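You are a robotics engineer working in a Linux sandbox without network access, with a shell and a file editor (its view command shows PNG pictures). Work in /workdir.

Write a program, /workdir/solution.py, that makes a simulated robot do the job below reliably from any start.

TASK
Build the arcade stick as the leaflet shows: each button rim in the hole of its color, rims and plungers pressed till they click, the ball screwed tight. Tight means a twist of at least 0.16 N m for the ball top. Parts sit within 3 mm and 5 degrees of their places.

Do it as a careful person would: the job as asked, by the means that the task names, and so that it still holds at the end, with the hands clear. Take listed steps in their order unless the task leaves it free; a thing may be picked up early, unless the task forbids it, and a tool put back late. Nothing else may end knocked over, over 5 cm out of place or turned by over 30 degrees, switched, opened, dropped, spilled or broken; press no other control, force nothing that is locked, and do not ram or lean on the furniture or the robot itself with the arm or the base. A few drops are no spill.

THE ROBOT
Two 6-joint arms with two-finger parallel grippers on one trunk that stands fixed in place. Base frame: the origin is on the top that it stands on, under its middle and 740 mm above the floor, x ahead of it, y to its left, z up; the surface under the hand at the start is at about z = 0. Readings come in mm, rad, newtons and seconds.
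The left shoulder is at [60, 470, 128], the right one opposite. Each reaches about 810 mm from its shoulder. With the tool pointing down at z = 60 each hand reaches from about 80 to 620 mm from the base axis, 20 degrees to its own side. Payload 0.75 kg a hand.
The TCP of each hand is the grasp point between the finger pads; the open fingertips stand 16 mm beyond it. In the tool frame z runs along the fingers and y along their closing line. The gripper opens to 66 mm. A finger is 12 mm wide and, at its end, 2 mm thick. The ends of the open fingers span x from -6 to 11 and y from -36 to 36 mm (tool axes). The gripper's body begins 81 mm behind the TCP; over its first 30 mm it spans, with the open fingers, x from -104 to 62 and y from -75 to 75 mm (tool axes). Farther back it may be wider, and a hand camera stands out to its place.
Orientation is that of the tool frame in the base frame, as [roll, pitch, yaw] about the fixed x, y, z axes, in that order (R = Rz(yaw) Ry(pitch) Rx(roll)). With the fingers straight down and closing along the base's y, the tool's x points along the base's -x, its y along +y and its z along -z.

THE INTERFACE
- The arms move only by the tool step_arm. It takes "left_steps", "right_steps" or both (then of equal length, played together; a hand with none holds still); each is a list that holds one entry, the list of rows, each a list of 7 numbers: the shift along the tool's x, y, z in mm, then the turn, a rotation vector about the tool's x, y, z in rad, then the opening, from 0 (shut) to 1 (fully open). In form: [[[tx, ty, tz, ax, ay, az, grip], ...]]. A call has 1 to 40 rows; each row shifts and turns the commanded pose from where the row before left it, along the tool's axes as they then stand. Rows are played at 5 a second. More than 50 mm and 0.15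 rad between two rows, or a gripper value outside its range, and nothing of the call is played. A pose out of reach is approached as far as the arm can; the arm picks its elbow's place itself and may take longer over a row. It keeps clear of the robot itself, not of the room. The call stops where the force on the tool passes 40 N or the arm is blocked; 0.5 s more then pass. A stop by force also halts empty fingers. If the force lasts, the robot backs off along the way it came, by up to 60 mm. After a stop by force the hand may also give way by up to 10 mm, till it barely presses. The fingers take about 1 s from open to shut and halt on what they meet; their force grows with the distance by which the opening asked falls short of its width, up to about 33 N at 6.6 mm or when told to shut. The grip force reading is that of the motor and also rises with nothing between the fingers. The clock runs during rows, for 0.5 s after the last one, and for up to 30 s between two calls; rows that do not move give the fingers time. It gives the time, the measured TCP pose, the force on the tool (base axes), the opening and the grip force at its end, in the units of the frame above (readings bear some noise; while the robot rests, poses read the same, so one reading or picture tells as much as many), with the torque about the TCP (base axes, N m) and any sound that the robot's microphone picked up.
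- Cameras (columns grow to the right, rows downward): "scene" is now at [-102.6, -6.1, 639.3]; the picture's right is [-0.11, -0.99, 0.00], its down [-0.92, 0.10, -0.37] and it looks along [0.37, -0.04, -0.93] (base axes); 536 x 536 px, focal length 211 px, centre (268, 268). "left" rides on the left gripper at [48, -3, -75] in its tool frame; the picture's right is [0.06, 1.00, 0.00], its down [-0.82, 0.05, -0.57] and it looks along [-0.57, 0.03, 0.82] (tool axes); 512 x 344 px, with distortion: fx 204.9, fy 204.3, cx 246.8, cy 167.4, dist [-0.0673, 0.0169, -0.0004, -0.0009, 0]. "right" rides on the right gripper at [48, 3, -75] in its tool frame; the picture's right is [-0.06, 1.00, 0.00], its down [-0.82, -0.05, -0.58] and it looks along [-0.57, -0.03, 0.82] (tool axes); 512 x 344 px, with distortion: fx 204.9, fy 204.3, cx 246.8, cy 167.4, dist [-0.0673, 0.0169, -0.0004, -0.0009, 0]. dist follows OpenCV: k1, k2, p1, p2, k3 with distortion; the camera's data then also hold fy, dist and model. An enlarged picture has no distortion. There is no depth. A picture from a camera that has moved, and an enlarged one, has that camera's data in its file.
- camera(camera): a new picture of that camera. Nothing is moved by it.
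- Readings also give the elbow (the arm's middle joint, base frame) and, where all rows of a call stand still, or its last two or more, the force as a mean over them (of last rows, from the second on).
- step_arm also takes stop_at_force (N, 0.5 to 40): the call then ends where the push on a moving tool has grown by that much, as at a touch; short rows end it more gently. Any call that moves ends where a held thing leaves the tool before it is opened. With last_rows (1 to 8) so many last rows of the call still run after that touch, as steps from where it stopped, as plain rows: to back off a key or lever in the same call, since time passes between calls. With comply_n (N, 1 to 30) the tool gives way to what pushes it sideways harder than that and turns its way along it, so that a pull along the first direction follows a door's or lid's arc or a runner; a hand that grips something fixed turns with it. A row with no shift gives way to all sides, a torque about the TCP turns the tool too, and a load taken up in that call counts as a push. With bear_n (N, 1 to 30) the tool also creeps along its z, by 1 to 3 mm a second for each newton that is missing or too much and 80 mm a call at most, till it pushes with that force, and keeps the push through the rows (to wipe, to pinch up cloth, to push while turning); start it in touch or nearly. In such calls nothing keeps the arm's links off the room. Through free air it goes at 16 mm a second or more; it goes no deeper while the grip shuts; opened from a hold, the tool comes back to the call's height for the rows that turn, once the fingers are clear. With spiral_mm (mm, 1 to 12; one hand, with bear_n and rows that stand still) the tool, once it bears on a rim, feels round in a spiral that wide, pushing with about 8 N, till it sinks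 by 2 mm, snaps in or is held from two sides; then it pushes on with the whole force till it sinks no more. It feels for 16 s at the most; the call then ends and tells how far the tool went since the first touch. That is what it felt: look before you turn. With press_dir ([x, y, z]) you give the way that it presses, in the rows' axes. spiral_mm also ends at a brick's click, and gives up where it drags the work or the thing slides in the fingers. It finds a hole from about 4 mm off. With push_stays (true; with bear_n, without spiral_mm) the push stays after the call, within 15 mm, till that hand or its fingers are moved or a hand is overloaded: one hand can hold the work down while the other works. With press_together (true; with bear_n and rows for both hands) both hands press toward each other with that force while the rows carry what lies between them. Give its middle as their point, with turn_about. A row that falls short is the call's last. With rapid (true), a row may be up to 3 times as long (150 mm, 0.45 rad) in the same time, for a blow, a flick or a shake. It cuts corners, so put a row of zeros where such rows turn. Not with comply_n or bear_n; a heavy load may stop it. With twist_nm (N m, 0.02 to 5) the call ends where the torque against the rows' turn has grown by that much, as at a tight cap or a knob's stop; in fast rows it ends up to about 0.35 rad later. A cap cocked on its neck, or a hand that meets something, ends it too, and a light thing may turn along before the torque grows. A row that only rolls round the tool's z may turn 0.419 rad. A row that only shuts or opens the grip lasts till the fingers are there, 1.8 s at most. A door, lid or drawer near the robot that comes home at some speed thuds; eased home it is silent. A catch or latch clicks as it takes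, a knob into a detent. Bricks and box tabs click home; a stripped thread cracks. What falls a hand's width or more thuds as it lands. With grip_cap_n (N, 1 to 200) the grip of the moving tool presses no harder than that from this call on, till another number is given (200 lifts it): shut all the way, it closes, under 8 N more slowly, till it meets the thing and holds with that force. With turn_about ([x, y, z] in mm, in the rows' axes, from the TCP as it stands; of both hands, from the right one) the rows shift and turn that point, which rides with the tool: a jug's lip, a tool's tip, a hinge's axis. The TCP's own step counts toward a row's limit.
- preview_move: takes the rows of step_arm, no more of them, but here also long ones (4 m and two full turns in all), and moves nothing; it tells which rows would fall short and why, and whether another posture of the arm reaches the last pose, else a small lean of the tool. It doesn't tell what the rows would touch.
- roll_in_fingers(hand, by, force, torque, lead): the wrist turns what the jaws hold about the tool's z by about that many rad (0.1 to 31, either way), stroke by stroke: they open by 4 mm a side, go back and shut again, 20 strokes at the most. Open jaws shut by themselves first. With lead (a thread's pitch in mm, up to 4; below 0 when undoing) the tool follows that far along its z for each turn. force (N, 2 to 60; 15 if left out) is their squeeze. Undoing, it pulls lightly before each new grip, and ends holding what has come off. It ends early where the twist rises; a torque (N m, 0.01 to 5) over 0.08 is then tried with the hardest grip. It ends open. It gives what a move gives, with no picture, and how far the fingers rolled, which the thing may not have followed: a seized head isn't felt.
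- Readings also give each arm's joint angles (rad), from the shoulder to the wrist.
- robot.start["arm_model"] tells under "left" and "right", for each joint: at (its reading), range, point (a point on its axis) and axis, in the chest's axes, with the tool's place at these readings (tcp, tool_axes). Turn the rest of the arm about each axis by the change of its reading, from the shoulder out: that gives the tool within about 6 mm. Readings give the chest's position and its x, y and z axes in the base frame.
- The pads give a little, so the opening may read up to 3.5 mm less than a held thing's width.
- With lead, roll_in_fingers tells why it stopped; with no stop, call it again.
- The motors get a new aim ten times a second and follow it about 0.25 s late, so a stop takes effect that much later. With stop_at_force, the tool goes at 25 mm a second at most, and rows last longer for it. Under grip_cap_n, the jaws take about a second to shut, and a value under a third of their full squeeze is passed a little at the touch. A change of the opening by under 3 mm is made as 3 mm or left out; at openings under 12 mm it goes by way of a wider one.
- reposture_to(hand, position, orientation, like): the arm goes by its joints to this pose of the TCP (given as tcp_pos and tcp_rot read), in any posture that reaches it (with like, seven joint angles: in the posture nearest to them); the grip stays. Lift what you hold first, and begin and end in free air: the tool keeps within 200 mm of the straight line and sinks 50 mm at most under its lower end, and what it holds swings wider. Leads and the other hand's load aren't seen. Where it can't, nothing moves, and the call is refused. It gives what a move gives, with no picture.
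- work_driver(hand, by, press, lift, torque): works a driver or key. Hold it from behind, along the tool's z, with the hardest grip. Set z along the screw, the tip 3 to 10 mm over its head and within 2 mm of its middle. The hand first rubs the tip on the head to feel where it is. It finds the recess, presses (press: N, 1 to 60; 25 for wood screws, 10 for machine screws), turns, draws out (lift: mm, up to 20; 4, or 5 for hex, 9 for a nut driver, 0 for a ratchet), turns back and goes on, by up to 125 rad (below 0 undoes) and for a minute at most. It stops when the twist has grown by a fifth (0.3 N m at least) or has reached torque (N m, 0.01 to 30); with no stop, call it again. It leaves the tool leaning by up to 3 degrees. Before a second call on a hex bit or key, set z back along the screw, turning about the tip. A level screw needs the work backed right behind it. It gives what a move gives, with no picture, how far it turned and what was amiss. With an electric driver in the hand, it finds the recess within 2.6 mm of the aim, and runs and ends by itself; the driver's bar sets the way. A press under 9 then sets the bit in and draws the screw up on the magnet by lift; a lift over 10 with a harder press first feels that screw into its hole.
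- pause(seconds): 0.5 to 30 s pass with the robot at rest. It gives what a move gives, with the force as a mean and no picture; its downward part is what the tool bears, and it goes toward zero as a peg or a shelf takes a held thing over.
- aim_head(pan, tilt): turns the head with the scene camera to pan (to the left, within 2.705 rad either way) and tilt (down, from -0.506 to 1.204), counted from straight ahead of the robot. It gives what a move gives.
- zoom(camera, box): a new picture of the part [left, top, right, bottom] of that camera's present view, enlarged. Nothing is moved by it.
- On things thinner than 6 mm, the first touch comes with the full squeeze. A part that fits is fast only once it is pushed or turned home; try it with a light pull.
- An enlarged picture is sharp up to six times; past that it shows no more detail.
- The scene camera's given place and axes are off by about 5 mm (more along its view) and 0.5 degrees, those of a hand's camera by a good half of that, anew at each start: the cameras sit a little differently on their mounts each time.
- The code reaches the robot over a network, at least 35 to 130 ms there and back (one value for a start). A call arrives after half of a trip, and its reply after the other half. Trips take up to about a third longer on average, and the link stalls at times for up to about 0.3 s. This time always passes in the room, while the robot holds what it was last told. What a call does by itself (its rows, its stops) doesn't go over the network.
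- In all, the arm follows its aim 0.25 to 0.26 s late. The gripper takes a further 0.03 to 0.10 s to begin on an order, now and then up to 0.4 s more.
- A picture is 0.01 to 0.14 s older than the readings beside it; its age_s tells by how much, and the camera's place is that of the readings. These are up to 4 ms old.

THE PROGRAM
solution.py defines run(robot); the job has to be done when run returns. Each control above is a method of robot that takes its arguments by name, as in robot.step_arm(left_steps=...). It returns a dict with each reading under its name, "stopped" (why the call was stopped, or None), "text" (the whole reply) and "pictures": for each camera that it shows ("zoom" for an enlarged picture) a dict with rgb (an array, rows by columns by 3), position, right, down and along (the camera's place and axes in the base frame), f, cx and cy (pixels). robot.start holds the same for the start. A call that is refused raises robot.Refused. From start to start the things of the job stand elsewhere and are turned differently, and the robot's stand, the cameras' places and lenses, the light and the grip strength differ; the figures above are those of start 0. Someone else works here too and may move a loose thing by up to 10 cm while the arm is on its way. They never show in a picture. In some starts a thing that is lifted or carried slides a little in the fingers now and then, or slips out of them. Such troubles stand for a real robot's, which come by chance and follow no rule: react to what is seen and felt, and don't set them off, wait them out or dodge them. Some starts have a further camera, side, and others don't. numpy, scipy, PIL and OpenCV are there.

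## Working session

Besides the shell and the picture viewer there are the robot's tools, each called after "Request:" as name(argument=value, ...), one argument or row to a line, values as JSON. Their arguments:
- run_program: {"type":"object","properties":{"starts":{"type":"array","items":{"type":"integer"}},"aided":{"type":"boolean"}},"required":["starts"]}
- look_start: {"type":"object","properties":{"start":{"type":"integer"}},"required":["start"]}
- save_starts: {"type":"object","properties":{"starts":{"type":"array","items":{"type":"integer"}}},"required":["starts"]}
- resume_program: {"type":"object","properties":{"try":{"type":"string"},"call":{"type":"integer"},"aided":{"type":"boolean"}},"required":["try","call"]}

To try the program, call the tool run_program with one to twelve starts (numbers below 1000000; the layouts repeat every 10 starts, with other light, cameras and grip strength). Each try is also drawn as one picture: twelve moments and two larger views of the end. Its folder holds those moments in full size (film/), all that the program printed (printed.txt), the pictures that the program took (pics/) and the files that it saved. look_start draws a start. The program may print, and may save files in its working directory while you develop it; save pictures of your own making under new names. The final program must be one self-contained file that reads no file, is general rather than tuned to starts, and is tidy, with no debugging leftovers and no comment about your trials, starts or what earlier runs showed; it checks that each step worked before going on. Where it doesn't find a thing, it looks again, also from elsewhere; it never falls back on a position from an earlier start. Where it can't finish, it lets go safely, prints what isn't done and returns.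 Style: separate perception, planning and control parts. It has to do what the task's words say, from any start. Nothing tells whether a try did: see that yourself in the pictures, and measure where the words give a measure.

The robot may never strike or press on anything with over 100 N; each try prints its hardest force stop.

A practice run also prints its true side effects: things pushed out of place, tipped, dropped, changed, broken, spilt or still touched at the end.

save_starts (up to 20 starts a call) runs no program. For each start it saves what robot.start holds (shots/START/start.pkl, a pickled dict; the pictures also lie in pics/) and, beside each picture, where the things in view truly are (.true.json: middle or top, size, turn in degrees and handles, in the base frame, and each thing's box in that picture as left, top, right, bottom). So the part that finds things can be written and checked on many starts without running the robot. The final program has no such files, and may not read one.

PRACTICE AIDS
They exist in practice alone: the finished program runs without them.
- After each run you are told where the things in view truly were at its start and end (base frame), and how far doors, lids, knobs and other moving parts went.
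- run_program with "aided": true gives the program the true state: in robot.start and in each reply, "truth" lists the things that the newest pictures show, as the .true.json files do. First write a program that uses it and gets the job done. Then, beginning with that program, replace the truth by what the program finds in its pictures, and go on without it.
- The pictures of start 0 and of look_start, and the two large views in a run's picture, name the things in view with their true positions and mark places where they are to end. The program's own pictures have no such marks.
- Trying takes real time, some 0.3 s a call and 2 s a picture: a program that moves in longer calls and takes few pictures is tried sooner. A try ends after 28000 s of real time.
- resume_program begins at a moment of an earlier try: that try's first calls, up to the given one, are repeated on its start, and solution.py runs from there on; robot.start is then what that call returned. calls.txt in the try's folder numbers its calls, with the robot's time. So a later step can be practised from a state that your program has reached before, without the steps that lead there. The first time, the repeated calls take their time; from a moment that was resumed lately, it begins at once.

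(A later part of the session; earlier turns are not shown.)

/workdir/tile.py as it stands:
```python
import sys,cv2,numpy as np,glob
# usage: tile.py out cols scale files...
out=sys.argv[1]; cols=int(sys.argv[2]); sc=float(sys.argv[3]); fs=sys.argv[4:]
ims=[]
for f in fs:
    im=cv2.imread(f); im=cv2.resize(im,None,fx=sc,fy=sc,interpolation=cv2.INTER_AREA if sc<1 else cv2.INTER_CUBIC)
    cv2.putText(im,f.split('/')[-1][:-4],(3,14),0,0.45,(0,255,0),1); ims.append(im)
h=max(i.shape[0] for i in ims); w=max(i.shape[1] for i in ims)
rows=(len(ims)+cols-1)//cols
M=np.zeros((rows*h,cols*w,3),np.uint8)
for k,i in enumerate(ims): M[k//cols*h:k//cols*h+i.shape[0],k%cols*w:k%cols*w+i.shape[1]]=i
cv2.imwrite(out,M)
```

View /workdir/a.png

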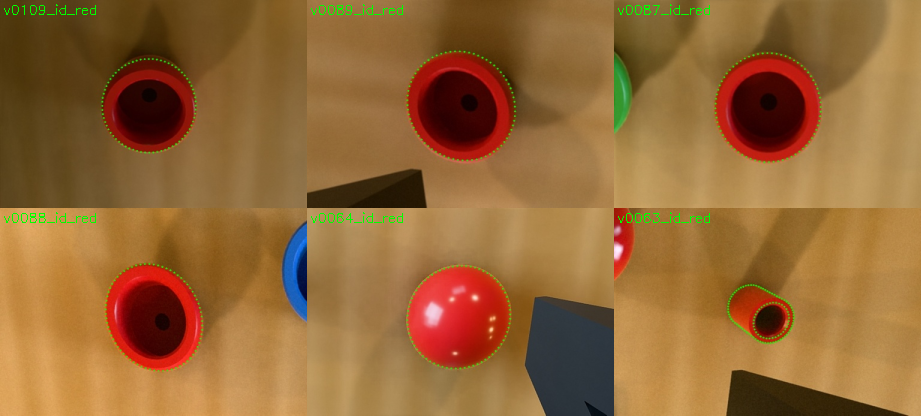

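```bash
cd /workdir && for s in 103 104 106 108 109 111; do echo "#### $s"; grep -E "identify black|== .*black" runs/029_start$s/out.txt | cut -c1-190 | grep -v "None 0.0" | awk '{k=$0; sub(/\[[0-9]+\]/,"",k); print}' | head -22; done
```

```text
#### 103
  [78] identify black -> dust cover 0.93 [ 382.  -296.4   12.3] [0. 0. 1.]
  [79] identify black -> black plunger 0.8 [ 309.1 -506.2    6.8] [-0.3 -0.9  0. ]
  [93] identify black -> dust cover 0.34 [220.5 528.3   4. ] [0. 0. 1.]
  [116] identify black -> black plunger 0.81 [362.3 -35.8   5.5] [-0.7  0.7 -0. ]
== [523] t=694/821 black plunger in the teal rim from [ 309.1 -506.2    6.8] [-0.3 -0.9  0. ] arm 1 final cost 8.3 pick z [0.16, 0.45, -0.88] place z [-0.22, 0.84, -0.5]
  [527] identify black -> black plunger 0.83 [ 309.9 -506.7    9.9] [-0.3 -0.9  0. ]
== [579] t=761/908 black plunger in the pink rim from [362.3 -35.8   5.5] [-0.7  0.7 -0. ] arm 1 via [  19.  -200.     8.8] [-1.  0.  0.] cost 22.3 pick z [0.01, -0.01, -1.0] place z [0.0, 0
  [582] identify black -> black plunger 0.65 [362.  -35.8   5.6] [-0.7  0.7  0. ]
  [590] identify black -> black plunger 0.83 [360.6 -35.2   8.6] [-0.7  0.7 -0. ]
== [590] t=781/931 black plunger in the pink rim from [360.6 -35.2   8.6] [-0.7  0.7 -0. ] arm 1 via [  19.  -200.     8.8] [-1.  0.  0.] cost 22.3 pick z [-0.06, 0.07, -1.0] place z [-0.13,
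  [593] identify black -> black plunger 0.82 [360.5 -35.1   8.4] [-0.7  0.7 -0. ]
== [613] t=817/963 black plunger in the pink rim from [  18.7 -199.2    8.1] [-1. -0. -0.] arm 1 final cost 9.7 pick z [0.5, 0.01, -0.86] place z [-0.22, 0.84, -0.5]
  [616] identify black -> black plunger 0.79 [  18.9 -204.5    9.2] [-1. -0.  0.]
  [929] identify black -> dust cover 1.0 [ 381.8 -297.7   13.8] [0. 0. 1.]
#### 104
  [65] identify black -> dust cover 0.89 [ 371.7 -279.4   13. ] [0. 0. 1.]
  [74] identify black -> black plunger 0.8 [ 220.1 -330.5    5. ] [-0.3 -1.  -0. ]
  [91] identify black -> dust cover 0.64 [206.1 579.8  -2.9] [0. 0. 1.]
  [92] identify black -> black plunger 0.39 [204.5 525.6   8.3] [ 0.7 -0.8  0. ]
  [110] identify black -> dust cover 0.23 [693.4 482.9  -3.2] [0. 0. 1.]
  [115] identify black -> black plunger 0.78 [ 165.8 -289.1   11.7] [0.4 0.9 0. ]
== [489] t=685/796 black plunger in the teal rim from [ 165.8 -289.1   11.7] [0.4 0.9 0. ] arm 1 via [  19.  -240.     8.8] [-1.  0.  0.] cost 21.9 pick z [-0.04, -0.1, -0.99] place z [0.13,
  [493] identify black -> black plunger 0.82 [ 163.5 -288.1    7.7] [ 0.4  0.9 -0. ]
== [514] t=731/846 black plunger in the teal rim from [  18.7 -238.1    5.3] [-1.  0.  0.] arm 1 final cost 10.2 pick z [0.59, 0.0, -0.81] place z [-0.56, 0.56, -0.61]
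  [518] identify black -> black plunger 0.85 [  18.2 -237.8    9.2] [-1.  0.  0.]
== [560] t=795/925 black plunger in the pink rim from [ 220.1 -330.5    5. ] [-0.3 -1.  -0. ] arm 1 via [ 302.2 -352.2    8.8] [-0.7  0.7  0. ] cost 24.1 pick z [-0.02, -0.09, -1.0] place z 
  [563] identify black -> black plunger 0.84 [ 220.8 -328.3    7.8] [-0.3 -1.  -0. ]
== [582] t=828/959 black plunger in the pink rim from [ 302.3 -351.5    8.5] [-0.7  0.7 -0. ] arm 1 final cost 13.5 pick z [0.43, -0.43, -0.79] place z [0.21, 0.77, -0.61]
  [585] identify black -> black plunger 0.86 [ 297.9 -356.     9.4] [-0.7  0.7  0. ]
  [909] identify black -> dust cover 0.99 [ 371.4 -280.1   14.1] [0. 0. 1.]
#### 106
  [63] identify black -> dust cover 0.89 [ 420.6 -244.    12.1] [0. 0. 1.]
  [72] identify black -> black plunger 0.83 [ 209.8 -337.3    7.7] [-1.  -0.1 -0. ]
  [73] identify black -> black plunger 0.78 [  61.8 -338.2    8.5] [-0.5  0.9 -0. ]
== [541] t=721/853 black plunger in the teal rim from [  61.8 -338.2    8.5] [-0.5  0.9 -0. ] arm 1 final cost 23.2 pick z [0.3, -0.55, -0.78] place z [0.21, 0.77, -0.61]
  [545] identify black -> black plunger 0.61 [  62.  -338.5   11.8] [0. 0. 1.]
  [553] identify black -> black plunger 0.79 [  61.9 -337.     8.4] [-0.5  0.9 -0. ]
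== [553] t=749/889 black plunger in the teal rim from [  61.9 -337.     8.4] [-0.5  0.9 -0. ] arm 1 final cost 23.2 pick z [0.3, -0.55, -0.78] place z [0.21, 0.77, -0.61]
  [556] identify black -> black plunger 0.68 [  62.4 -337.4    9.2] [-0.5  0.9 -0.1]
== [590] t=818/967 black plunger in the teal rim from [ 350.4 -439.7   11.2] [-0. -0.  1.] arm 1 final cost 7.9 pick z [0.15, -0.58, -0.8] place z [0.53, 0.3, -0.79]
  [593] identify black -> black plunger 0.93 [ 350.6 -438.7   13.7] [0. 0. 1.]
== [626] t=881/1043 black plunger in the teal rim from [ 349.4 -479.7   12.7] [ 0. -0.  1.] arm 1 final cost 8.0 pick z [0.15, -0.59, -0.8] place z [0.53, 0.3, -0.79]
  [629] identify black -> black plunger 0.93 [ 349.4 -478.8   13.8] [0. 0. 1.]
== [662] t=944/1117 black plunger in the teal rim from [ 349.5 -480.    14. ] [-0.  0.  1.] arm 1 final cost 7.9 pick z [-0.53, 0.29, -0.8] place z [0.16, 0.59, -0.79]
  [665] identify black -> black plunger 0.94 [ 349.7 -479.8   12.6] [0. 0. 1.]
== [724] t=1016/1199 black plunger in the pink rim from [ 209.8 -337.3    7.7] [-1.  -0.1 -0. ] arm 1 via [ 182.2 -152.2    8.8] [-0.7  0.7  0. ] cost 21.7 pick z [-0.1, -0.01, -0.99] place 
  [728] identify black -> black plunger 0.84 [ 210.8 -336.9    8.1] [-1.  -0.1 -0. ]
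== [748] t=1053/1227 black plunger in the pink rim from [ 180.5 -150.8    8.1] [-0.7  0.7  0. ] arm 0 final cost 10.5 pick z [0.35, -0.34, -0.87] place z [-0.0, -0.87, -0.5]
  [761] identify black -> black plunger 0.84 [ 108.9 -190.6    8.6] [-0.9  0.4 -0. ]
== [761] t=1082/1253 black plunger in the pink rim from [ 108.9 -190.6    8.6] [-0.9  0.4 -0. ] arm 1 via [ 182.2 -152.2    8.8] [-0.7  0.7  0. ] cost 21.2 pick z [0.03, -0.01, -1.0] place z
  [764] identify black -> black plunger 0.6 [ 110.4 -191.1    8.9] [0. 0. 1.]
  [772] identify black -> black plunger 0.81 [ 108.4 -189.4    6.9] [-0.9  0.4  0. ]
== [772] t=1105/1276 black plunger in the pink rim from [ 108.4 -189.4    6.9] [-0.9  0.4  0. ] arm 1 via [ 182.2 -152.2    8.8] [-0.7  0.7  0. ] cost 21.2 pick z [-0.03, 0.01, -1.0] place z
#### 108
  [64] identify black -> black plunger 0.82 [ 264.1 -360.2    6.2] [ 0.2 -1.  -0. ]
  [65] identify black -> black plunger 0.7 [ 105.  -289.3    5.9] [0.9 0.3 0. ]
  [81] identify black -> black plunger 0.37 [262.6 580.4   9.2] [0.9 0.5 0. ]
  [102] identify black -> dust cover 0.91 [ 462.4 -173.5   11.6] [0. 0. 1.]
== [475] t=655/767 black plunger in the teal rim from [ 105.  -289.3    5.9] [0.9 0.3 0. ] arm 1 final cost 10.9 pick z [-0.55, -0.19, -0.81] place z [0.56, 0.56, -0.61]
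  [480] identify black -> black plunger 0.83 [ 109.  -289.4   10. ] [0.9 0.3 0. ]
== [518] t=713/838 black plunger in the pink rim from [ 264.1 -360.2    6.2] [ 0.2 -1.  -0. ] arm 1 final cost 13.0 pick z [-0.1, 0.62, -0.78] place z [0.56, 0.56, -0.61]
  [521] identify black -> black plunger 0.87 [ 265.7 -360.1   10.2] [ 0.2 -1.   0. ]
  [596] identify black -> black plunger 0.8 [205.  -43.4  13.6] [0. 0. 1.]
== [596] t=828/960 black plunger in the pink rim from [205.  -43.4  13.6] [0. 0. 1.] arm 0 final cost 2.5 pick z [0.26, 0.0, -0.97] place z [0.25, 0.07, -0.97]
== [618] t=868/994 black plunger in the pink rim from [ 342.2 -432.     7.2] [-0.7  0.7  0. ] arm 1 final cost 11.2 pick z [0.43, -0.43, -0.79] place z [0.56, 0.56, -0.61]
  [646] identify black -> black plunger 0.37 [255.  574.6  10.9] [1.  0.1 0. ]
  [650] identify black -> black plunger 0.82 [205.6 -39.   12.6] [0. 0. 1.]
== [650] t=927/1048 black plunger in the pink rim from [205.6 -39.   12.6] [0. 0. 1.] arm 0 final cost 2.4 pick z [0.26, 0.0, -0.97] place z [0.25, 0.07, -0.97]
  [663] identify black -> black plunger 0.75 [204.3 -40.5   6.2] [0. 0. 1.]
== [663] t=951/1071 black plunger in the pink rim from [204.3 -40.5   6.2] [0. 0. 1.] arm 0 final cost 2.3 pick z [0.26, 0.0, -0.97] place z [0.25, 0.07, -0.97]
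  [677] identify black -> black plunger 0.79 [203.9 -40.    4.7] [0. 0. 1.]
== [677] t=981/1097 black plunger in the pink rim from [203.9 -40.    4.7] [0. 0. 1.] arm 0 final cost 2.3 pick z [0.26, 0.0, -0.97] place z [0.25, 0.07, -0.97]
  [691] identify black -> black plunger 0.78 [203.9 -40.2   5.3] [0. 0. 1.]
== [691] t=1011/1123 black plunger in the pink rim from [203.9 -40.2   5.3] [0. 0. 1.] arm 0 final cost 2.3 pick z [0.26, 0.0, -0.97] place z [0.25, 0.07, -0.97]
  [705] identify black -> black plunger 0.76 [203.7 -40.1   4.2] [0. 0. 1.]
== [705] t=1042/1149 black plunger in the pink rim from [203.7 -40.1   4.2] [0. 0. 1.] arm 0 final cost 2.3 pick z [0.26, 0.0, -0.97] place z [0.25, 0.07, -0.97]
#### 109
  [64] identify black -> dust cover 0.51 [ 425.3 -212.1    2.6] [0. 0. 1.]
  [71] identify black -> black plunger 0.81 [ 281.4 -199.4    8.2] [-0.5 -0.9  0. ]
  [72] identify black -> black plunger 0.81 [ 182.3 -190.8    7.6] [ 1.  -0.1 -0. ]
  [73] identify black -> dust cover 0.86 [ 424.9 -216.4   13.5] [0. 0. 1.]
== [487] t=606/737 black plunger in the teal rim from [ 182.3 -190.8    7.6] [ 1.  -0.1 -0. ] arm 1 final cost 12.3 pick z [-0.53, 0.05, -0.84] place z [0.0, 0.87, -0.5]
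  [491] identify black -> black plunger 0.83 [ 183.8 -191.4    9.7] [ 1.  -0.1  0. ]
== [529] t=672/816 black plunger in the pink rim from [ 281.4 -199.4    8.2] [-0.5 -0.9  0. ] arm 1 via [ 237.8 -247.8    8.8] [ 0.7 -0.7  0. ] cost 21.8 pick z [-0.0, -0.01, -1.0] place z [
  [532] identify black -> black plunger 0.74 [ 280.  -201.6    6.1] [0. 0. 1.]
== [532] t=680/823 black plunger in the pink rim from [ 280.  -201.6    6.1] [0. 0. 1.] arm 1 final cost 0.2 pick z [-0.13, 0.0, -0.99] place z [-0.07, 0.11, -0.99]
  [535] identify black -> black plunger 0.84 [ 281.3 -199.8    8.3] [-0.5 -0.9  0. ]
== [535] t=685/834 black plunger in the pink rim from [ 281.3 -199.8    8.3] [-0.5 -0.9  0. ] arm 1 via [ 237.8 -247.8    8.8] [ 0.7 -0.7  0. ] cost 21.8 pick z [-0.0, -0.01, -1.0] place z [
  [538] identify black -> black plunger 0.72 [ 280.  -201.6    6.1] [0. 0. 1.]
== [538] t=694/841 black plunger in the pink rim from [ 280.  -201.6    6.1] [0. 0. 1.] arm 1 final cost 0.2 pick z [-0.13, 0.0, -0.99] place z [-0.07, 0.11, -0.99]
  [541] identify black -> black plunger 0.82 [ 281.1 -199.8    8.8] [-0.5 -0.9  0. ]
== [541] t=700/851 black plunger in the pink rim from [ 281.1 -199.8    8.8] [-0.5 -0.9  0. ] arm 1 via [ 237.8 -247.8    8.8] [ 0.7 -0.7  0. ] cost 21.8 pick z [-0.0, -0.01, -1.0] place z [
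  [544] identify black -> black plunger 0.73 [ 279.8 -201.7    6.6] [0. 0. 1.]
== [544] t=708/858 black plunger in the pink rim from [ 279.8 -201.7    6.6] [0. 0. 1.] arm 1 final cost 0.2 pick z [-0.13, 0.0, -0.99] place z [-0.07, 0.11, -0.99]
  [547] identify black -> black plunger 0.84 [ 281.  -199.7    8.6] [-0.5 -0.9  0. ]
== [547] t=714/868 black plunger in the pink rim from [ 281.  -199.7    8.6] [-0.5 -0.9  0. ] arm 1 via [ 237.8 -247.8    8.8] [ 0.7 -0.7  0. ] cost 21.8 pick z [-0.0, -0.0, -1.0] place z [-
  [550] identify black -> black plunger 0.71 [ 279.9 -201.8    7.2] [0. 0. 1.]
== [550] t=723/876 black plunger in the pink rim from [ 279.9 -201.8    7.2] [0. 0. 1.] arm 1 final cost 0.2 pick z [-0.13, 0.0, -0.99] place z [-0.07, 0.11, -0.99]
  [553] identify black -> black plunger 0.84 [ 281.1 -199.8    8.5] [-0.5 -0.9  0. ]
#### 111
  [64] identify black -> dust cover 0.93 [ 389.3 -146.3   11. ] [0. 0. 1.]
  [65] identify black -> black plunger 0.87 [ 462.7 -317.8    4.5] [ 1.  -0.1 -0. ]
  [74] identify black -> black plunger 0.62 [ 194.3 -142.8    7.8] [0. 0. 1.]
  [103] identify black -> black plunger 0.41 [ 403.2 -278.6   11.7] [-1.  -0.  -0.1]
  [108] identify black -> black plunger 0.49 [ 404.2 -277.1    9.8] [0. 0. 1.]
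  [110] identify black -> black plunger 0.57 [ 404.3 -214.     9.4] [0. 0. 1.]
  [115] identify black -> black plunger 0.82 [ 193.9 -139.9   12.9] [ 0. -1. -0.]
== [472] t=561/706 black plunger in the teal rim from [ 193.9 -139.9   12.9] [ 0. -1. -0.] arm 1 final cost 10.6 pick z [-0.02, 0.52, -0.85] place z [-0.61, 0.61, -0.5]
  [476] identify black -> black plunger 0.84 [ 194.5 -140.     9.1] [ 0. -1.  0.]
== [517] t=616/768 black plunger in the pink rim from [ 462.7 -317.8    4.5] [ 1.  -0.1 -0. ] arm 1 final cost 11.7 pick z [-0.52, 0.07, -0.85] place z [-0.22, 0.84, -0.5]
  [520] identify black -> black plunger 0.83 [ 462.3 -319.7    9.6] [ 1.  -0.1  0. ]
  [822] identify black -> dust cover 0.96 [ 389.6 -149.1   13.5] [0. 0. 1.]
```

```bash
cd /workdir && R=runs/029_start; python3 tile.py a.png 4 0.6 ${R}103/v/v0582_id* ${R}103/v/v0593_id* ${R}106/v/v0545_id* ${R}106/v/v0556_id* ${R}106/v/v0764_id* ${R}109/v/v0532_id* ${R}109/v/v0535_id* ${R}111/v/v0074_id* ${R}108/v/v0596_id* ${R}108/v/v0650_id* ${R}108/v/v0677_id* ${R}108/v/v0521_id*; awk '/^== \[518\]/,/^== \[618\]/' ${R}108/out.txt | cut -c1-170
```

```text
== [518] t=713/838 black plunger in the pink rim from [ 264.1 -360.2    6.2] [ 0.2 -1.  -0. ] arm 1 final cost 13.0 pick z [-0.1, 0.62, -0.78] place z [0.56, 0.56, -0.61]
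 [519] t=723/845 move right [ 260.4 -374.5   69.9] off [-1.8  0.1 -0.8 -0.3 -0.1 -0.2]
   [520] creep z=57.9 [-1.1 -0.1 -2.3 -0.2 -0.1  0.2] trim [-0.1 -0.1 -0.2] F [ 1.3 -1.   5.6]
  [521] identify black -> black plunger 0.87 [ 265.7 -360.1   10.2] [ 0.2 -1.   0. ]
   [522] creep z=48.3 [-0.6 -0.1 -0.4  0.1 -0.2 -0.7] trim [-0.  -0.1 -0.4] F [ 1.3 -1.5  5.7]
   [523] creep z=36.3 [ 0.9  0.6 -0.7  0.1 -0.1 -0.1] trim [-0.1 -0.2 -0.3] F [-0.1 -2.5  4.9]
   [524] creep z=28.3 [ 0.9  0.2  0.7 -0.  -0.1  0.3] trim [-0.1 -0.2 -0.2] F [ 0.9 -2.1  5.4]
   [525] creep z=22.3 [ 0.7 -0.4  0.6 -0.2 -0.2  0.4] trim [-0.2 -0.2 -0. ] F [ 2.  -2.   6.4]
   [527] gap 0 -> 16.6 [ 268.4 -372.1   22.3]
   [528] rise 52.0 [ 268.6 -372.6   72. ]
 [529] t=740/861 move right [243.9  52.  124.5] off [ 0.4 -1.3 -2.8 -0.4 -0.  -0.2]
   [530] creep z=110.5 [-0.4 -0.6 -0.9  0.1  0.1 -0.1] trim [-0.   0.  -0.1] F [-0.9  2.2  5.7]
  [531] see_held fit black plunger 0.99 moved [-0.8 -0.5  1.3 -0.5  0.5  0. ] mid [251.7  61.   98.5]
   held [-11.   -0.2  22.1] [ 46.1  -0.  -34. ] w 16.6
  [532] case 62 moved [-0.4 -0.4 -0.2  0.1 -0.3 -0.2]
   [533] creep z=97.6 [ 1.  -0.7 -0.9 -0.2  0.2 -0.3] trim [-0.  -0.1  0. ] F [-0.4  2.7  5. ]
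   [534] creep z=89.6 [ 0.7  0.4 -0.6  0.   0.  -0. ] trim [-0.  -0.2  0.1] F [-0.6  1.6  4.8]
  [535] see_held fit black plunger 0.99 moved [-0.  -0.1 -0.2 -0.   0.  -0. ] mid [254.4  65.5  77.9]
   held [-11.2  -0.2  22.1] [ 46.1  -0.  -34. ] w 16.6
  [536] case 89 moved [ 0.4  0.3 -1.   0.4 -0.3  0.2]
   [537] creep z=85.3 [-0.4  0.1 -0.2 -0.1  0.1  0.3] trim [-0.  -0.2  0.1] F [-1.4  1.7  4.4]
   [538] creep z=82.8 [ 0.6  0.1  0.2  0.1 -0.3  0.4] trim [ 0.  -0.2  0. ] F [-1.   1.8  5.6]
   [539] creep z=80.5 [ 0.4  0.2  1.1  0.1 -0.3  0.4] trim [ 0.  -0.1  0. ] F [-1.4 -2.8  5.7]
   [540] creep z=79.1 [-0.1  0.1  2.  -0.1 -0.1  0.4] trim [ 0.  -0.   0.1] F [-3.7 -5.3  7.2]
   [541] creepT z=78.6 [-0.   0.1  2.5  0.1 -0.1  0.4] trim [0.  0.3 0.2] F [-3.7 -4.5 10.2]
   [542] creepT z=78.6 [0.2 0.4 2.6 0.5 0.1 0. ] trim [0.  0.5 0.3] F [-4.4 -4.6 10. ]
   [542] sink rest 7.0
   [544] rise 43.39343378481061 [246.4  58.2 122.2]
   [545] creep z=110.5 [-0.  -0.9 -2.2 -0.2  0.1  0. ] trim [ 0.  -0.  -0.2] F [ 0.6 -0.1  2.2]
  [546] see_held fit black plunger 1.0 moved [-0.4 -0.2  0.4 -0.7  0.7 -0. ] mid [251.8  60.5  97.3]
   held [-11.1  -0.3  21.6] [ 46.7   0.  -33.2] w 16.6
  [547] case 65 moved [-0.2 -0.   0.   0.  -0.2 -0.1]
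   [548] creep z=97.3 [-0.8  1.  -0.2  0.2  0.2 -0.2] trim [-0.  -0.1 -0. ] F [0.4 1.4 5.7]
   [549] creep z=89.3 [-0.3  0.3 -1.7 -0.1 -0.1 -0.2] trim [-0.  -0.3 -0. ] F [ 0.8 -1.   4. ]
  [550] see_held fit black plunger 1.0 moved [-0.3 -0.1 -0.1 -0.6  0.6 -0. ] mid [253.6  65.7  77. ]
   held [-11.3  -0.5  21.4] [ 47.2  -0.  -32.5] w 16.6
  [551] case 106 moved [ 0.1  0.1 -1.1  0.3  0.1  0.1]
   [552] creep z=84.8 [-1.   0.8  0.9  0.   0.2 -0.1] trim [-0.  -0.2  0. ] F [0.  1.4 3.7]
   [553] creep z=82.3 [-0.6  0.6  0.4 -0.2 -0.1 -0.2] trim [-0.1 -0.2  0.1] F [1.4 1.5 4.3]
   [554] creep z=80.2 [-0.2  0.1  0.1  0.  -0.3 -0.8] trim [-0.2 -0.3  0.2] F [-0.3 -3.7  7.1]
   [555] creep z=77.8 [-0.3  0.2  2.5  0.1 -0.4 -0.8] trim [-0.2 -0.1  0.1] F [-2.2 -8.6  8.2]
   [556] creepT z=77.9 [-0.4  0.2  2.3 -0.  -0.3 -0.8] trim [-0.2  0.2  0.2] F [-1.7 -8.7  8.7]
   [557] creepT z=77.6 [-0.3  0.3  2.5  0.4 -0.1 -1. ] trim [-0.2  0.5  0.3] F [-4.4 -8.9 11.4]
   [557] sink rest 6.4
   [559] rise 44.3925218510978 [245.9  58.3 122.9]
   [560] creep z=110.5 [-0.6  0.9 -0.9  0.2 -0.1 -0.2] trim [-0.1 -0.2  0. ] F [-0.8  1.3  4.2]
  [561] see_held fit black plunger 0.97 moved [-0.1  0.  -0.4 -0.7  0.7  0. ] mid [251.2  62.5  98.2]
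   held [-11.7  -0.5  21.6] [ 47.7  -0.  -31.7] w 16.6
  [562] case 65 moved [-0.3 -0.1 -0.   0.1 -0.2 -0.1]
   [563] creep z=97.5 [0.4 0.7 0.4 0.1 0.6 0.8] trim [-0.1 -0.2  0.3] F [-1.   2.3  3.4]
   [564] creep z=89.5 [ 0.3 -0.3  0.2 -0.  -0.   1.3] trim [-0.1 -0.2  0.3] F [-1.3  1.5  4.5]
  [565] see_held fit black plunger 0.96 moved [ 0.5 -0.2  0.   0.2 -0.2  0. ] mid [254.2  65.   79.1]
   held [-11.5  -0.   21.8] [ 47.5  -0.  -32. ] w 16.6
  [566] case 95 moved [ 0.5 -0.1 -0.6  0.1  0.2  0.1]
   [567] creep z=85.5 [ 0.5 -0.4 -1.2  0.4 -0.6  1.1] trim [-0.2 -0.3  0.2] F [-1.1  1.6  4.5]
   [568] creep z=83.0 [ 0.8 -1.5 -2.   0.   0.3  1.5] trim [-0.1 -0.3  0.1] F [-0.8  3.6  3.6]
   [569] creep z=78.5 [ 0.9 -0.8  1.8  0.4  0.3  1.6] trim [-0.  -0.2  0. ] F [-1.7 -2.   5.7]
   [570] creep z=77.8 [ 0.9 -0.5  2.6  0.3 -0.1  1.9] trim [-0.  -0.1  0. ] F [-4.  -2.9  7.7]
   [571] creepT z=77.9 [ 1.   0.1  2.6  0.4 -0.2  2. ] trim [-0.   0.2  0.1] F [-3.6 -8.4 10.3]
   [571] sink rest 6.0
   [573] rise 44.116531152555424 [247.1  59.2 122.1]
black plunger in the pink rim: the black plunger does not go into its place
SAVED trouble at call 573
   [577] rise 25.66418581644676 [247.   59.8 149.4]
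  [578] step_arm:  heard: thud
 [580] t=800/936 move right [ 250.  -332.7  182.4] off [-1.7  1.8 -1.3 -0.3  0.1  0.2]
 [583] t=804/939 move right [ 259.  -329.   182.4] off [-0.7 -0.5 -1.3 -0.1 -0.2  0.1]
 [586] t=808/942 move right [ 320.  -252.7  182.4] off [-0.5 -1.1 -2.   0.  -0.1 -0.1]
 [590] t=823/954 move right [ 377.3 -160.   182.4] off [-1.5  0.6  0.9  0.3 -0.2  0. ]
 [593] t=827/958 move right [ 167.3 -160.   182.4] off [ 1.  -0.  -1.9  0.1 -0.1 -0.1]
  [596] identify black -> black plunger 0.8 [205.  -43.4  13.6] [0. 0. 1.]
== [596] t=828/960 black plunger in the pink rim from [205.  -43.4  13.6] [0. 0. 1.] arm 0 final cost 2.5 pick z [0.26, 0.0, -0.97] place z [0.25, 0.07, -0.97]
 [597] t=835/965 move right [ 357.  -474.8  200. ] off [-1.   1.  -0.3  0.   0.   0.3]
 [598] t=840/970 move left [204.1 -37.4  84.3] off [-2.2 -0.6 -1.7  0.2  0.3 -0.3]
   [599] creep z=72.3 [-2.7 -0.9 -1.8  0.2 -0.1 -0.1] trim [ 0.1 -0.1  0. ] F [1.  0.4 4. ]
  [600] identify black -> None 0.0 None None
black plunger in the pink rim: the black plunger is not where it was
SAVED trouble at call 600
   [603] rise 52.0 [200.3 -39.9 122.1]
 [605] t=853/981 move left [347.7 469.2 200. ] off [ 1.6 -1.5 -0.8 -0.2  0.1 -0.4]
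 [606] t=856/983 move right [ 328.5 -425.6   72.5] off [-0.9  1.5  0.1  0.   0.2 -0.1]
  [607] see_held fit black plunger 0.23 moved [-0.  -2.1  4.5 -1.4 -1.4  0. ] mid [ 335.1 -433.9   65. ]
  [607] see_held fit black plunger 0.26 moved [ 1.  -0.   5.8 -3.5 -3.5  0. ] mid [ 336.1 -431.9   65.8]
  [607] see_held fit black plunger 0.3 moved [-1.7  5.5  8.1 -0.6 -0.6  0. ] mid [ 333.4 -426.3   68.8]
   held [-11.5  -0.   21.8] [ 47.5  -0.  -32. ] w 66.0
   [608] creep z=56.5 [-1.6  2.  -1.2 -0.4 -0.3 -1.1] trim [-0.3 -0.1 -0.1] F [ 0.8 -0.5  5.8]
   [609] creep z=40.5 [-0.5  0.8 -0.4 -1.3 -0.4 -1.8] trim [-0.3 -0.1 -0. ] F [-1.8  0.8  4.7]
   [610] creep z=30.5 [-0.   1.6 -0.3 -1.4 -0.6 -2.2] trim [-0.3 -0.1  0.1] F [1.5 1.5 7. ]
   [611] creep z=24.5 [-1.5  1.  -0.7 -0.3  0.3 -0. ] trim [-0.3 -0.2  0.1] F [ 5.9  6.8 -4.2]
   [612] creep z=21.2 [-0.4  0.3 -0.5 -0.3 -0.2 -0. ] trim [-0.5 -0.1  0.1] F [0.2 1.9 6. ]
   [613] creep z=18.2 [-0.1  0.3  0.7  0.  -0.   0.2] trim [-0.6 -0.   0.1] F [-5.   4.  10.4]
   [614] creep z=16.5 [-0.   0.3  2.4  0.1  0.1  0.2] trim [-0.5  0.3  0.1] F [-8.   5.5 20.6]
   [615] creepT z=16.4 [-0.   0.2  2.5  0.2 -0.2 -0. ] trim [-0.6  0.9  0.2] F [-13.5   6.4  30.8]
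   [615] sink rest 6.4
   [617] gap 33.6 -> 34.0 [ 334.4 -423.3   19.2]
   [618] rise 52.0 [ 333.8 -421.3   69.2]
== [618] t=868/994 black plunger in the pink rim from [ 342.2 -432.     7.2] [-0.7  0.7  0. ] arm 1 final cost 11.2 pick z [0.43, -0.43, -0.79] place z [0.56, 0.56, -0.61Traceback (most recent call last):
  File "/workdir/tile.py", line 6, in <module>
    im=cv2.imread(f); im=cv2.resize(im,None,fx=sc,fy=sc,interpolation=cv2.INTER_AREA if sc<1 else cv2.INTER_CUBIC)
                         ~~~~~~~~~~^^^^^^^^^^^^^^^^^^^^^^^^^^^^^^^^^^^^^^^^^^^^^^^^^^^^^^^^^^^^^^^^^^^^^^^^^^^^^^^
cv2.error: OpenCV(4.12.0) /io/opencv/modules/imgproc/src/resize.cpp:4208: error: (-215:Assertion failed) !ssize.empty() in function 'resize'
```

View /workdir/a.png

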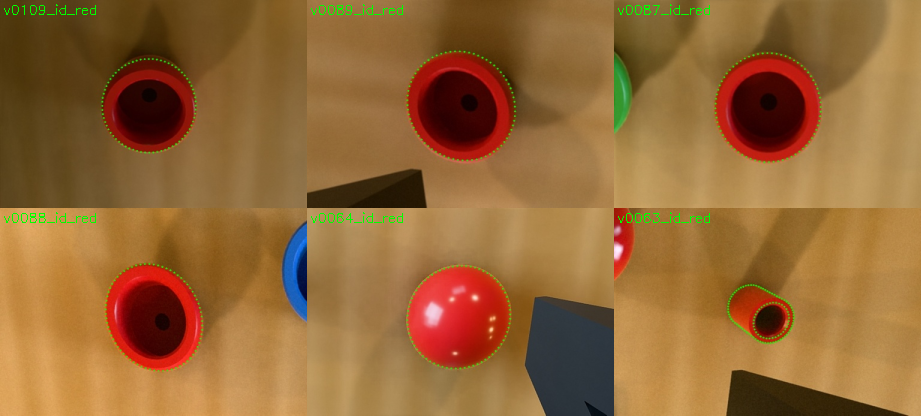

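```bash
cd /workdir && sed -i 's/fs=sys.argv\[4:\]/fs=[f for f in sys.argv[4:] if not f.endswith((".pkl",".json"))]/' tile.py; R=runs/029_start; python3 tile.py a.png 4 0.6 ${R}103/v/v0582_id* ${R}103/v/v0593_id* ${R}106/v/v0545_id* ${R}106/v/v0556_id* ${R}106/v/v0764_id* ${R}109/v/v0532_id* ${R}109/v/v0535_id* ${R}111/v/v0074_id* ${R}108/v/v0596_id* ${R}108/v/v0650_id* ${R}108/v/v0677_id* ${R}108/v/v0521_id*; ls ${R}108/pics | sed -n '1,6p;180,200p'
```

```text
000_left.json
000_left.png
000_right.json
000_right.png
000_scene.json
000_scene.png
376_zoom.png
392_zoom.json
392_zoom.png
402_zoom.json
402_zoom.png
403_zoom.json
403_zoom.png
406_zoom.json
406_zoom.png
407_zoom.json
407_zoom.png
423_zoom.json
423_zoom.png
434_zoom.json
434_zoom.png
445_zoom.json
445_zoom.png
446_zoom.json
446_zoom.png
449_zoom.json
449_zoom.png
```

View /workdir/a.png

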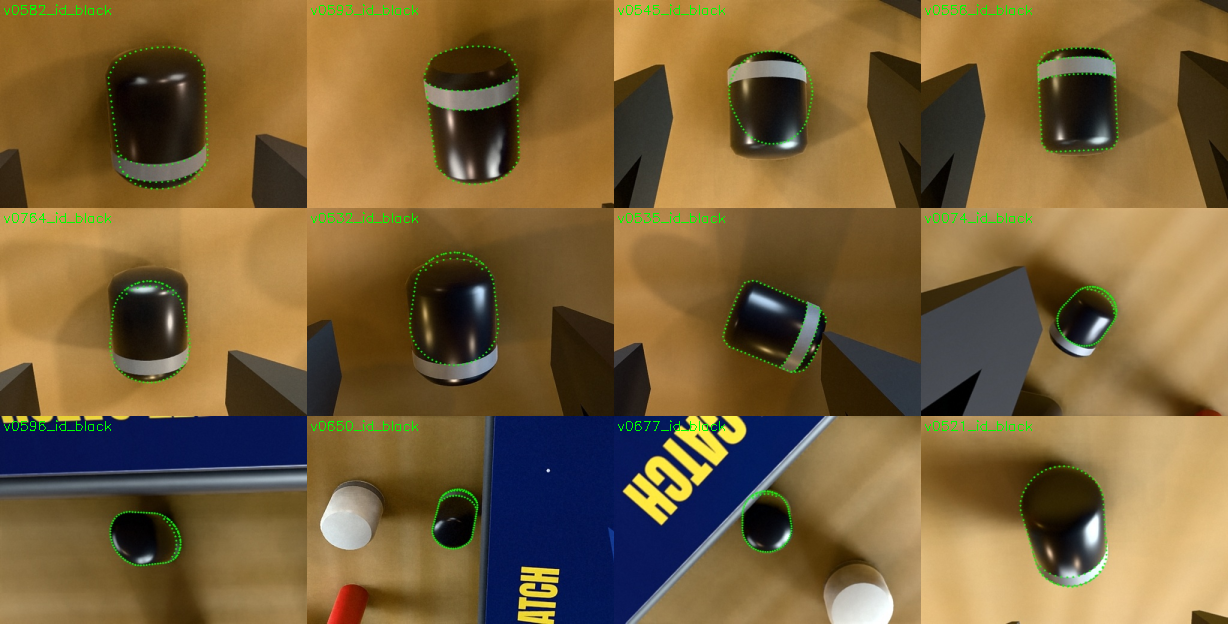

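```bash
cd /workdir && R=runs/029_start; python3 tile.py a.png 3 0.8 ${R}108/v/v0535* ${R}108/pics/536_zoom.png ${R}108/v/v0565* ${R}108/pics/566_zoom.png ${R}108/pics/49[0-9]_zoom.png; awk '/^== \[475\]/,/^== \[518\]/' ${R}108/out.txt | cut -c1-170 | sed -n '9,60p'
```

```text
   [484] creep z=22.3 [ 0.  -0.1 -0.2  0.1 -0.3  0.4] trim [-0.1 -0.  -0.1] F [2.  0.3 5.7]
   [486] gap 0 -> 16.6 [ 120.  -285.1   21.4]
   [487] rise 52.0 [ 120.5 -284.2   71.8]
 [488] t=686/796 move right [245.7  95.9 124.5] off [ 0.2 -1.7 -1.6 -0.   0.1 -0.2]
   [489] creep z=110.5 [-0.1 -2.4 -3.7 -0.2  0.2 -0.3] trim [-0.  -0.  -0.3] F [ 0.  -1.2  5.1]
  [490] see_held fit black plunger 0.96 moved [-0.5  0.1  2.2 -0.6  0.6  0. ] mid [253.6 103.   96.8]
   held [-10.2  -0.4  21.2] [ 46.2  -0.  -33.9] w 16.6
  [491] case 41 moved [ 0.   0.3  0.1 -0.1 -0.2  0.1]
   [492] creep z=96.4 [-0.3 -0.2  0.   0.1  0.1  0.1] trim [ 0.   0.  -0.4] F [0.1 2.9 4.4]
   [493] creep z=88.4 [-0.6  0.2 -0.2 -0.  -0.  -0. ] trim [-0.   0.  -0.4] F [0.2 1.4 4.3]
  [494] see_held fit black plunger 0.99 moved [-0.1 -0.2 -0.3 -0.1  0.1 -0. ] mid [254.8 109.5  78.1]
   held [-10.6  -0.3  21.1] [ 46.3   0.  -33.7] w 16.6
  [495] case 43 moved [-0.2  0.  -1.3  0.6 -0.   0. ]
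   [496] creep z=84.7 [-0.3  0.4 -0.7 -0.2  0.  -0.4] trim [-0.1 -0.1 -0.2] F [0.8 2.2 4.1]
   [497] creep z=82.2 [-0.4 -0.1 -0.3 -0.3  0.  -0.6] trim [-0.1 -0.1 -0.1] F [-0.3 -0.3  5. ]
   [498] creep z=79.3 [-0.1  0.8  1.   0.3 -0.4 -0.6] trim [-0.1 -0.1 -0.2] F [-0.5 -1.7  6.8]
   [499] creep z=77.8 [-0.1  0.7  2.3  0.2 -0.5 -0.6] trim [-0.1 -0.  -0.2] F [-0.3 -1.4  7.2]
   [500] creepT z=77.6 [-0.4 -0.3 -3.1 -0.1  0.  -1. ] trim [-0.1 -0.3 -0.3] F [0.2 0.1 3.5]
   [501] creep z=73.7 [-0.3  0.4 -0.3  0.2  0.2 -1.1] trim [-0.1 -0.3 -0.2] F [-0.3 -2.6  4.3]
   [501] sink rest -0.3
   [502] creep z=71.2 [-0.1  0.5  1.9  0.  -0.  -0.9] trim [-0.1 -0.2 -0.1] F [-3.  -8.6  7.4]
   [503] creep z=71.2 [-0.1  0.4  1.8  0.2 -0.1 -1. ] trim [-0.1 -0.2 -0.1] F [-2.3 -5.   7.8]
   [504] creepT z=71.2 [-0.4  0.2  0.1 -0.3 -0.2 -0.7] trim [-0.1 -0.1 -0.1] F [ -0.1 -11.    4.9]
   [504] sink rest 0.1
   [506] gap 25.6 -> 25.5 [248.5 103.   72.7]
   [507] rise 52.0 [247.8 103.1 123.5]
 [508] t=703/821 move right [247.3  99.1 117.7] off [-0.3 -0.4 -3.   0.  -0.  -0.2]
   [509] creep z=105.7 [ 0.5  0.1 -3.2 -0.1  0.2 -0.1] trim [ 0.  -0.2  0. ] F [0.  2.1 4.1]
  [510] case 44 moved [ 0.1 -0.1 -2.   0.7 -0.1 -0. ]
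  [510] see_placed fit black plunger 0.0 moved [0. 0. 0. 0. 0. 0.] mid [255.8 110.2  58.2]
  [510] PLACED black plunger in the teal rim 2.8 0.0
   [511] creep z=93.1 [ 0.4  0.5 -0.5  0.   0.  -0.1] trim [ 0.  -0.3  0.1] F [-1.3  2.9  5.4]
   [512] creep z=87.1 [ 0.4 -0.7  0.1 -0.1 -0.2  0.1] trim [ 0.  -0.2  0. ] F [0.  2.9 5.4]
   [513] creep z=83.1 [ 0.6 -1.1 -0.6 -0.2 -0.2 -0.1] trim [ 0.  -0.2 -0.1] F [-0.5 -4.4  4. ]
   [514] creep z=79.5 [ 0.6 -0.2  3.   0.2 -0.2 -0.1] trim [ 0.  -0.1 -0. ] F [-0.1 -2.1  8.4]
   [514] sink rest 11.3
   [515] push [ 0.4  0.4 -0.5  0.3 -0.   0. ] F [ 1.4  5.6 13.5]
  [516] step_arm:  heard: snap
   [516] push [ 0.  -0.3 -1.6  0.1  0.1  0.2] F [-0.5 -6.5 12.9]
   [518] rise 40 [249.1 104.1 122.9]
SAVED black plunger in the teal rim at call 518
black plunger in the teal rim: done
== [518] t=713/838 black plunger in the pink rim from [ 264.1 -360.2    6.2] [ 0.2 -1.  -0. ] arm 1 final cost 13.0 pick z [-0.1, 0.62, -0.78] place z [0.56, 0.56, -0.61][ WARN:0@0.021] global loadsave.cpp:275 findDecoder imread_('runs/029_start108/pics/566_zoom.png'): can't open/read file: check file path/integrity
Traceback (most recent call last):
  File "/workdir/tile.py", line 6, in <module>
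    im=cv2.imread(f); im=cv2.resize(im,None,fx=sc,fy=sc,interpolation=cv2.INTER_AREA if sc<1 else cv2.INTER_CUBIC)
                         ~~~~~~~~~~^^^^^^^^^^^^^^^^^^^^^^^^^^^^^^^^^^^^^^^^^^^^^^^^^^^^^^^^^^^^^^^^^^^^^^^^^^^^^^^
cv2.error: OpenCV(4.12.0) /io/opencv/modules/imgproc/src/resize.cpp:4208: error: (-215:Assertion failed) !ssize.empty() in function 'resize'
```

View /workdir/a.png

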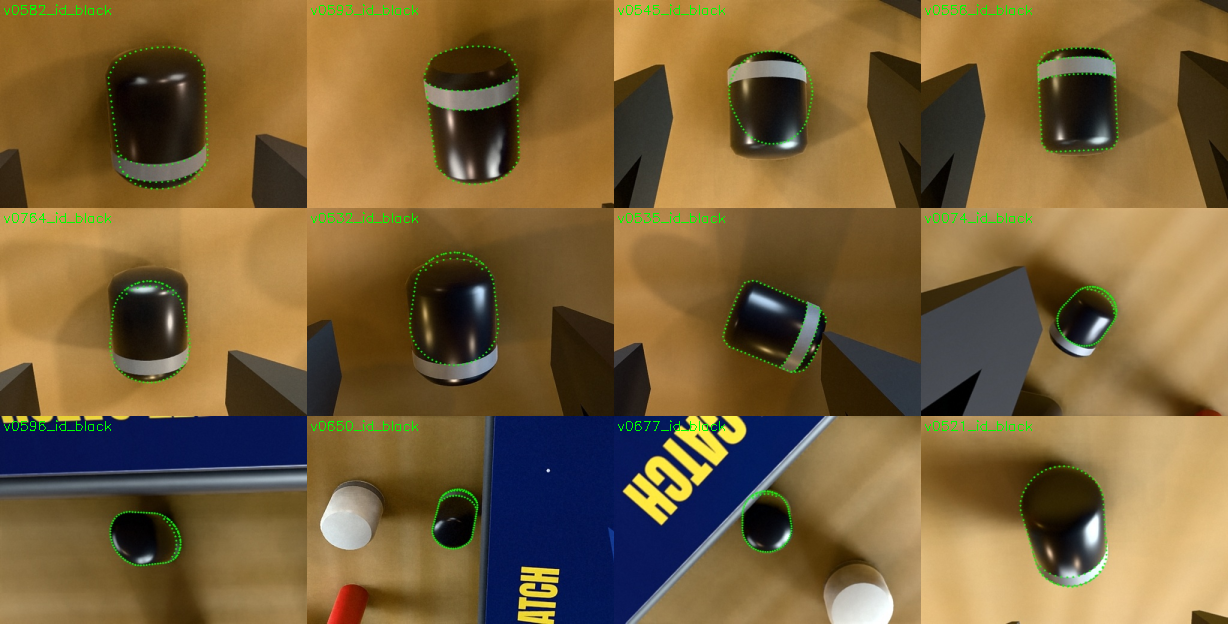

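```bash
cd /workdir && sed -i 's/if not f.endswith((".pkl",".json"))\]/if not f.endswith((".pkl",".json")) and __import__("os").path.exists(f)]/' tile.py; R=runs/029_start; ls ${R}108/pics | wc -l; ls ${R}108/pics | grep png | tail -5;  python3 tile.py a.png 2 1 ${R}108/v/v0535* ${R}108/pics/536_zoom.png ${R}108/v/v0565* ${R}108/pics/495_zoom.png && echo ok
```

```text
358
805_zoom.png
813_zoom.png
814_zoom.png
815_zoom.png
820_zoom.png
ok
```

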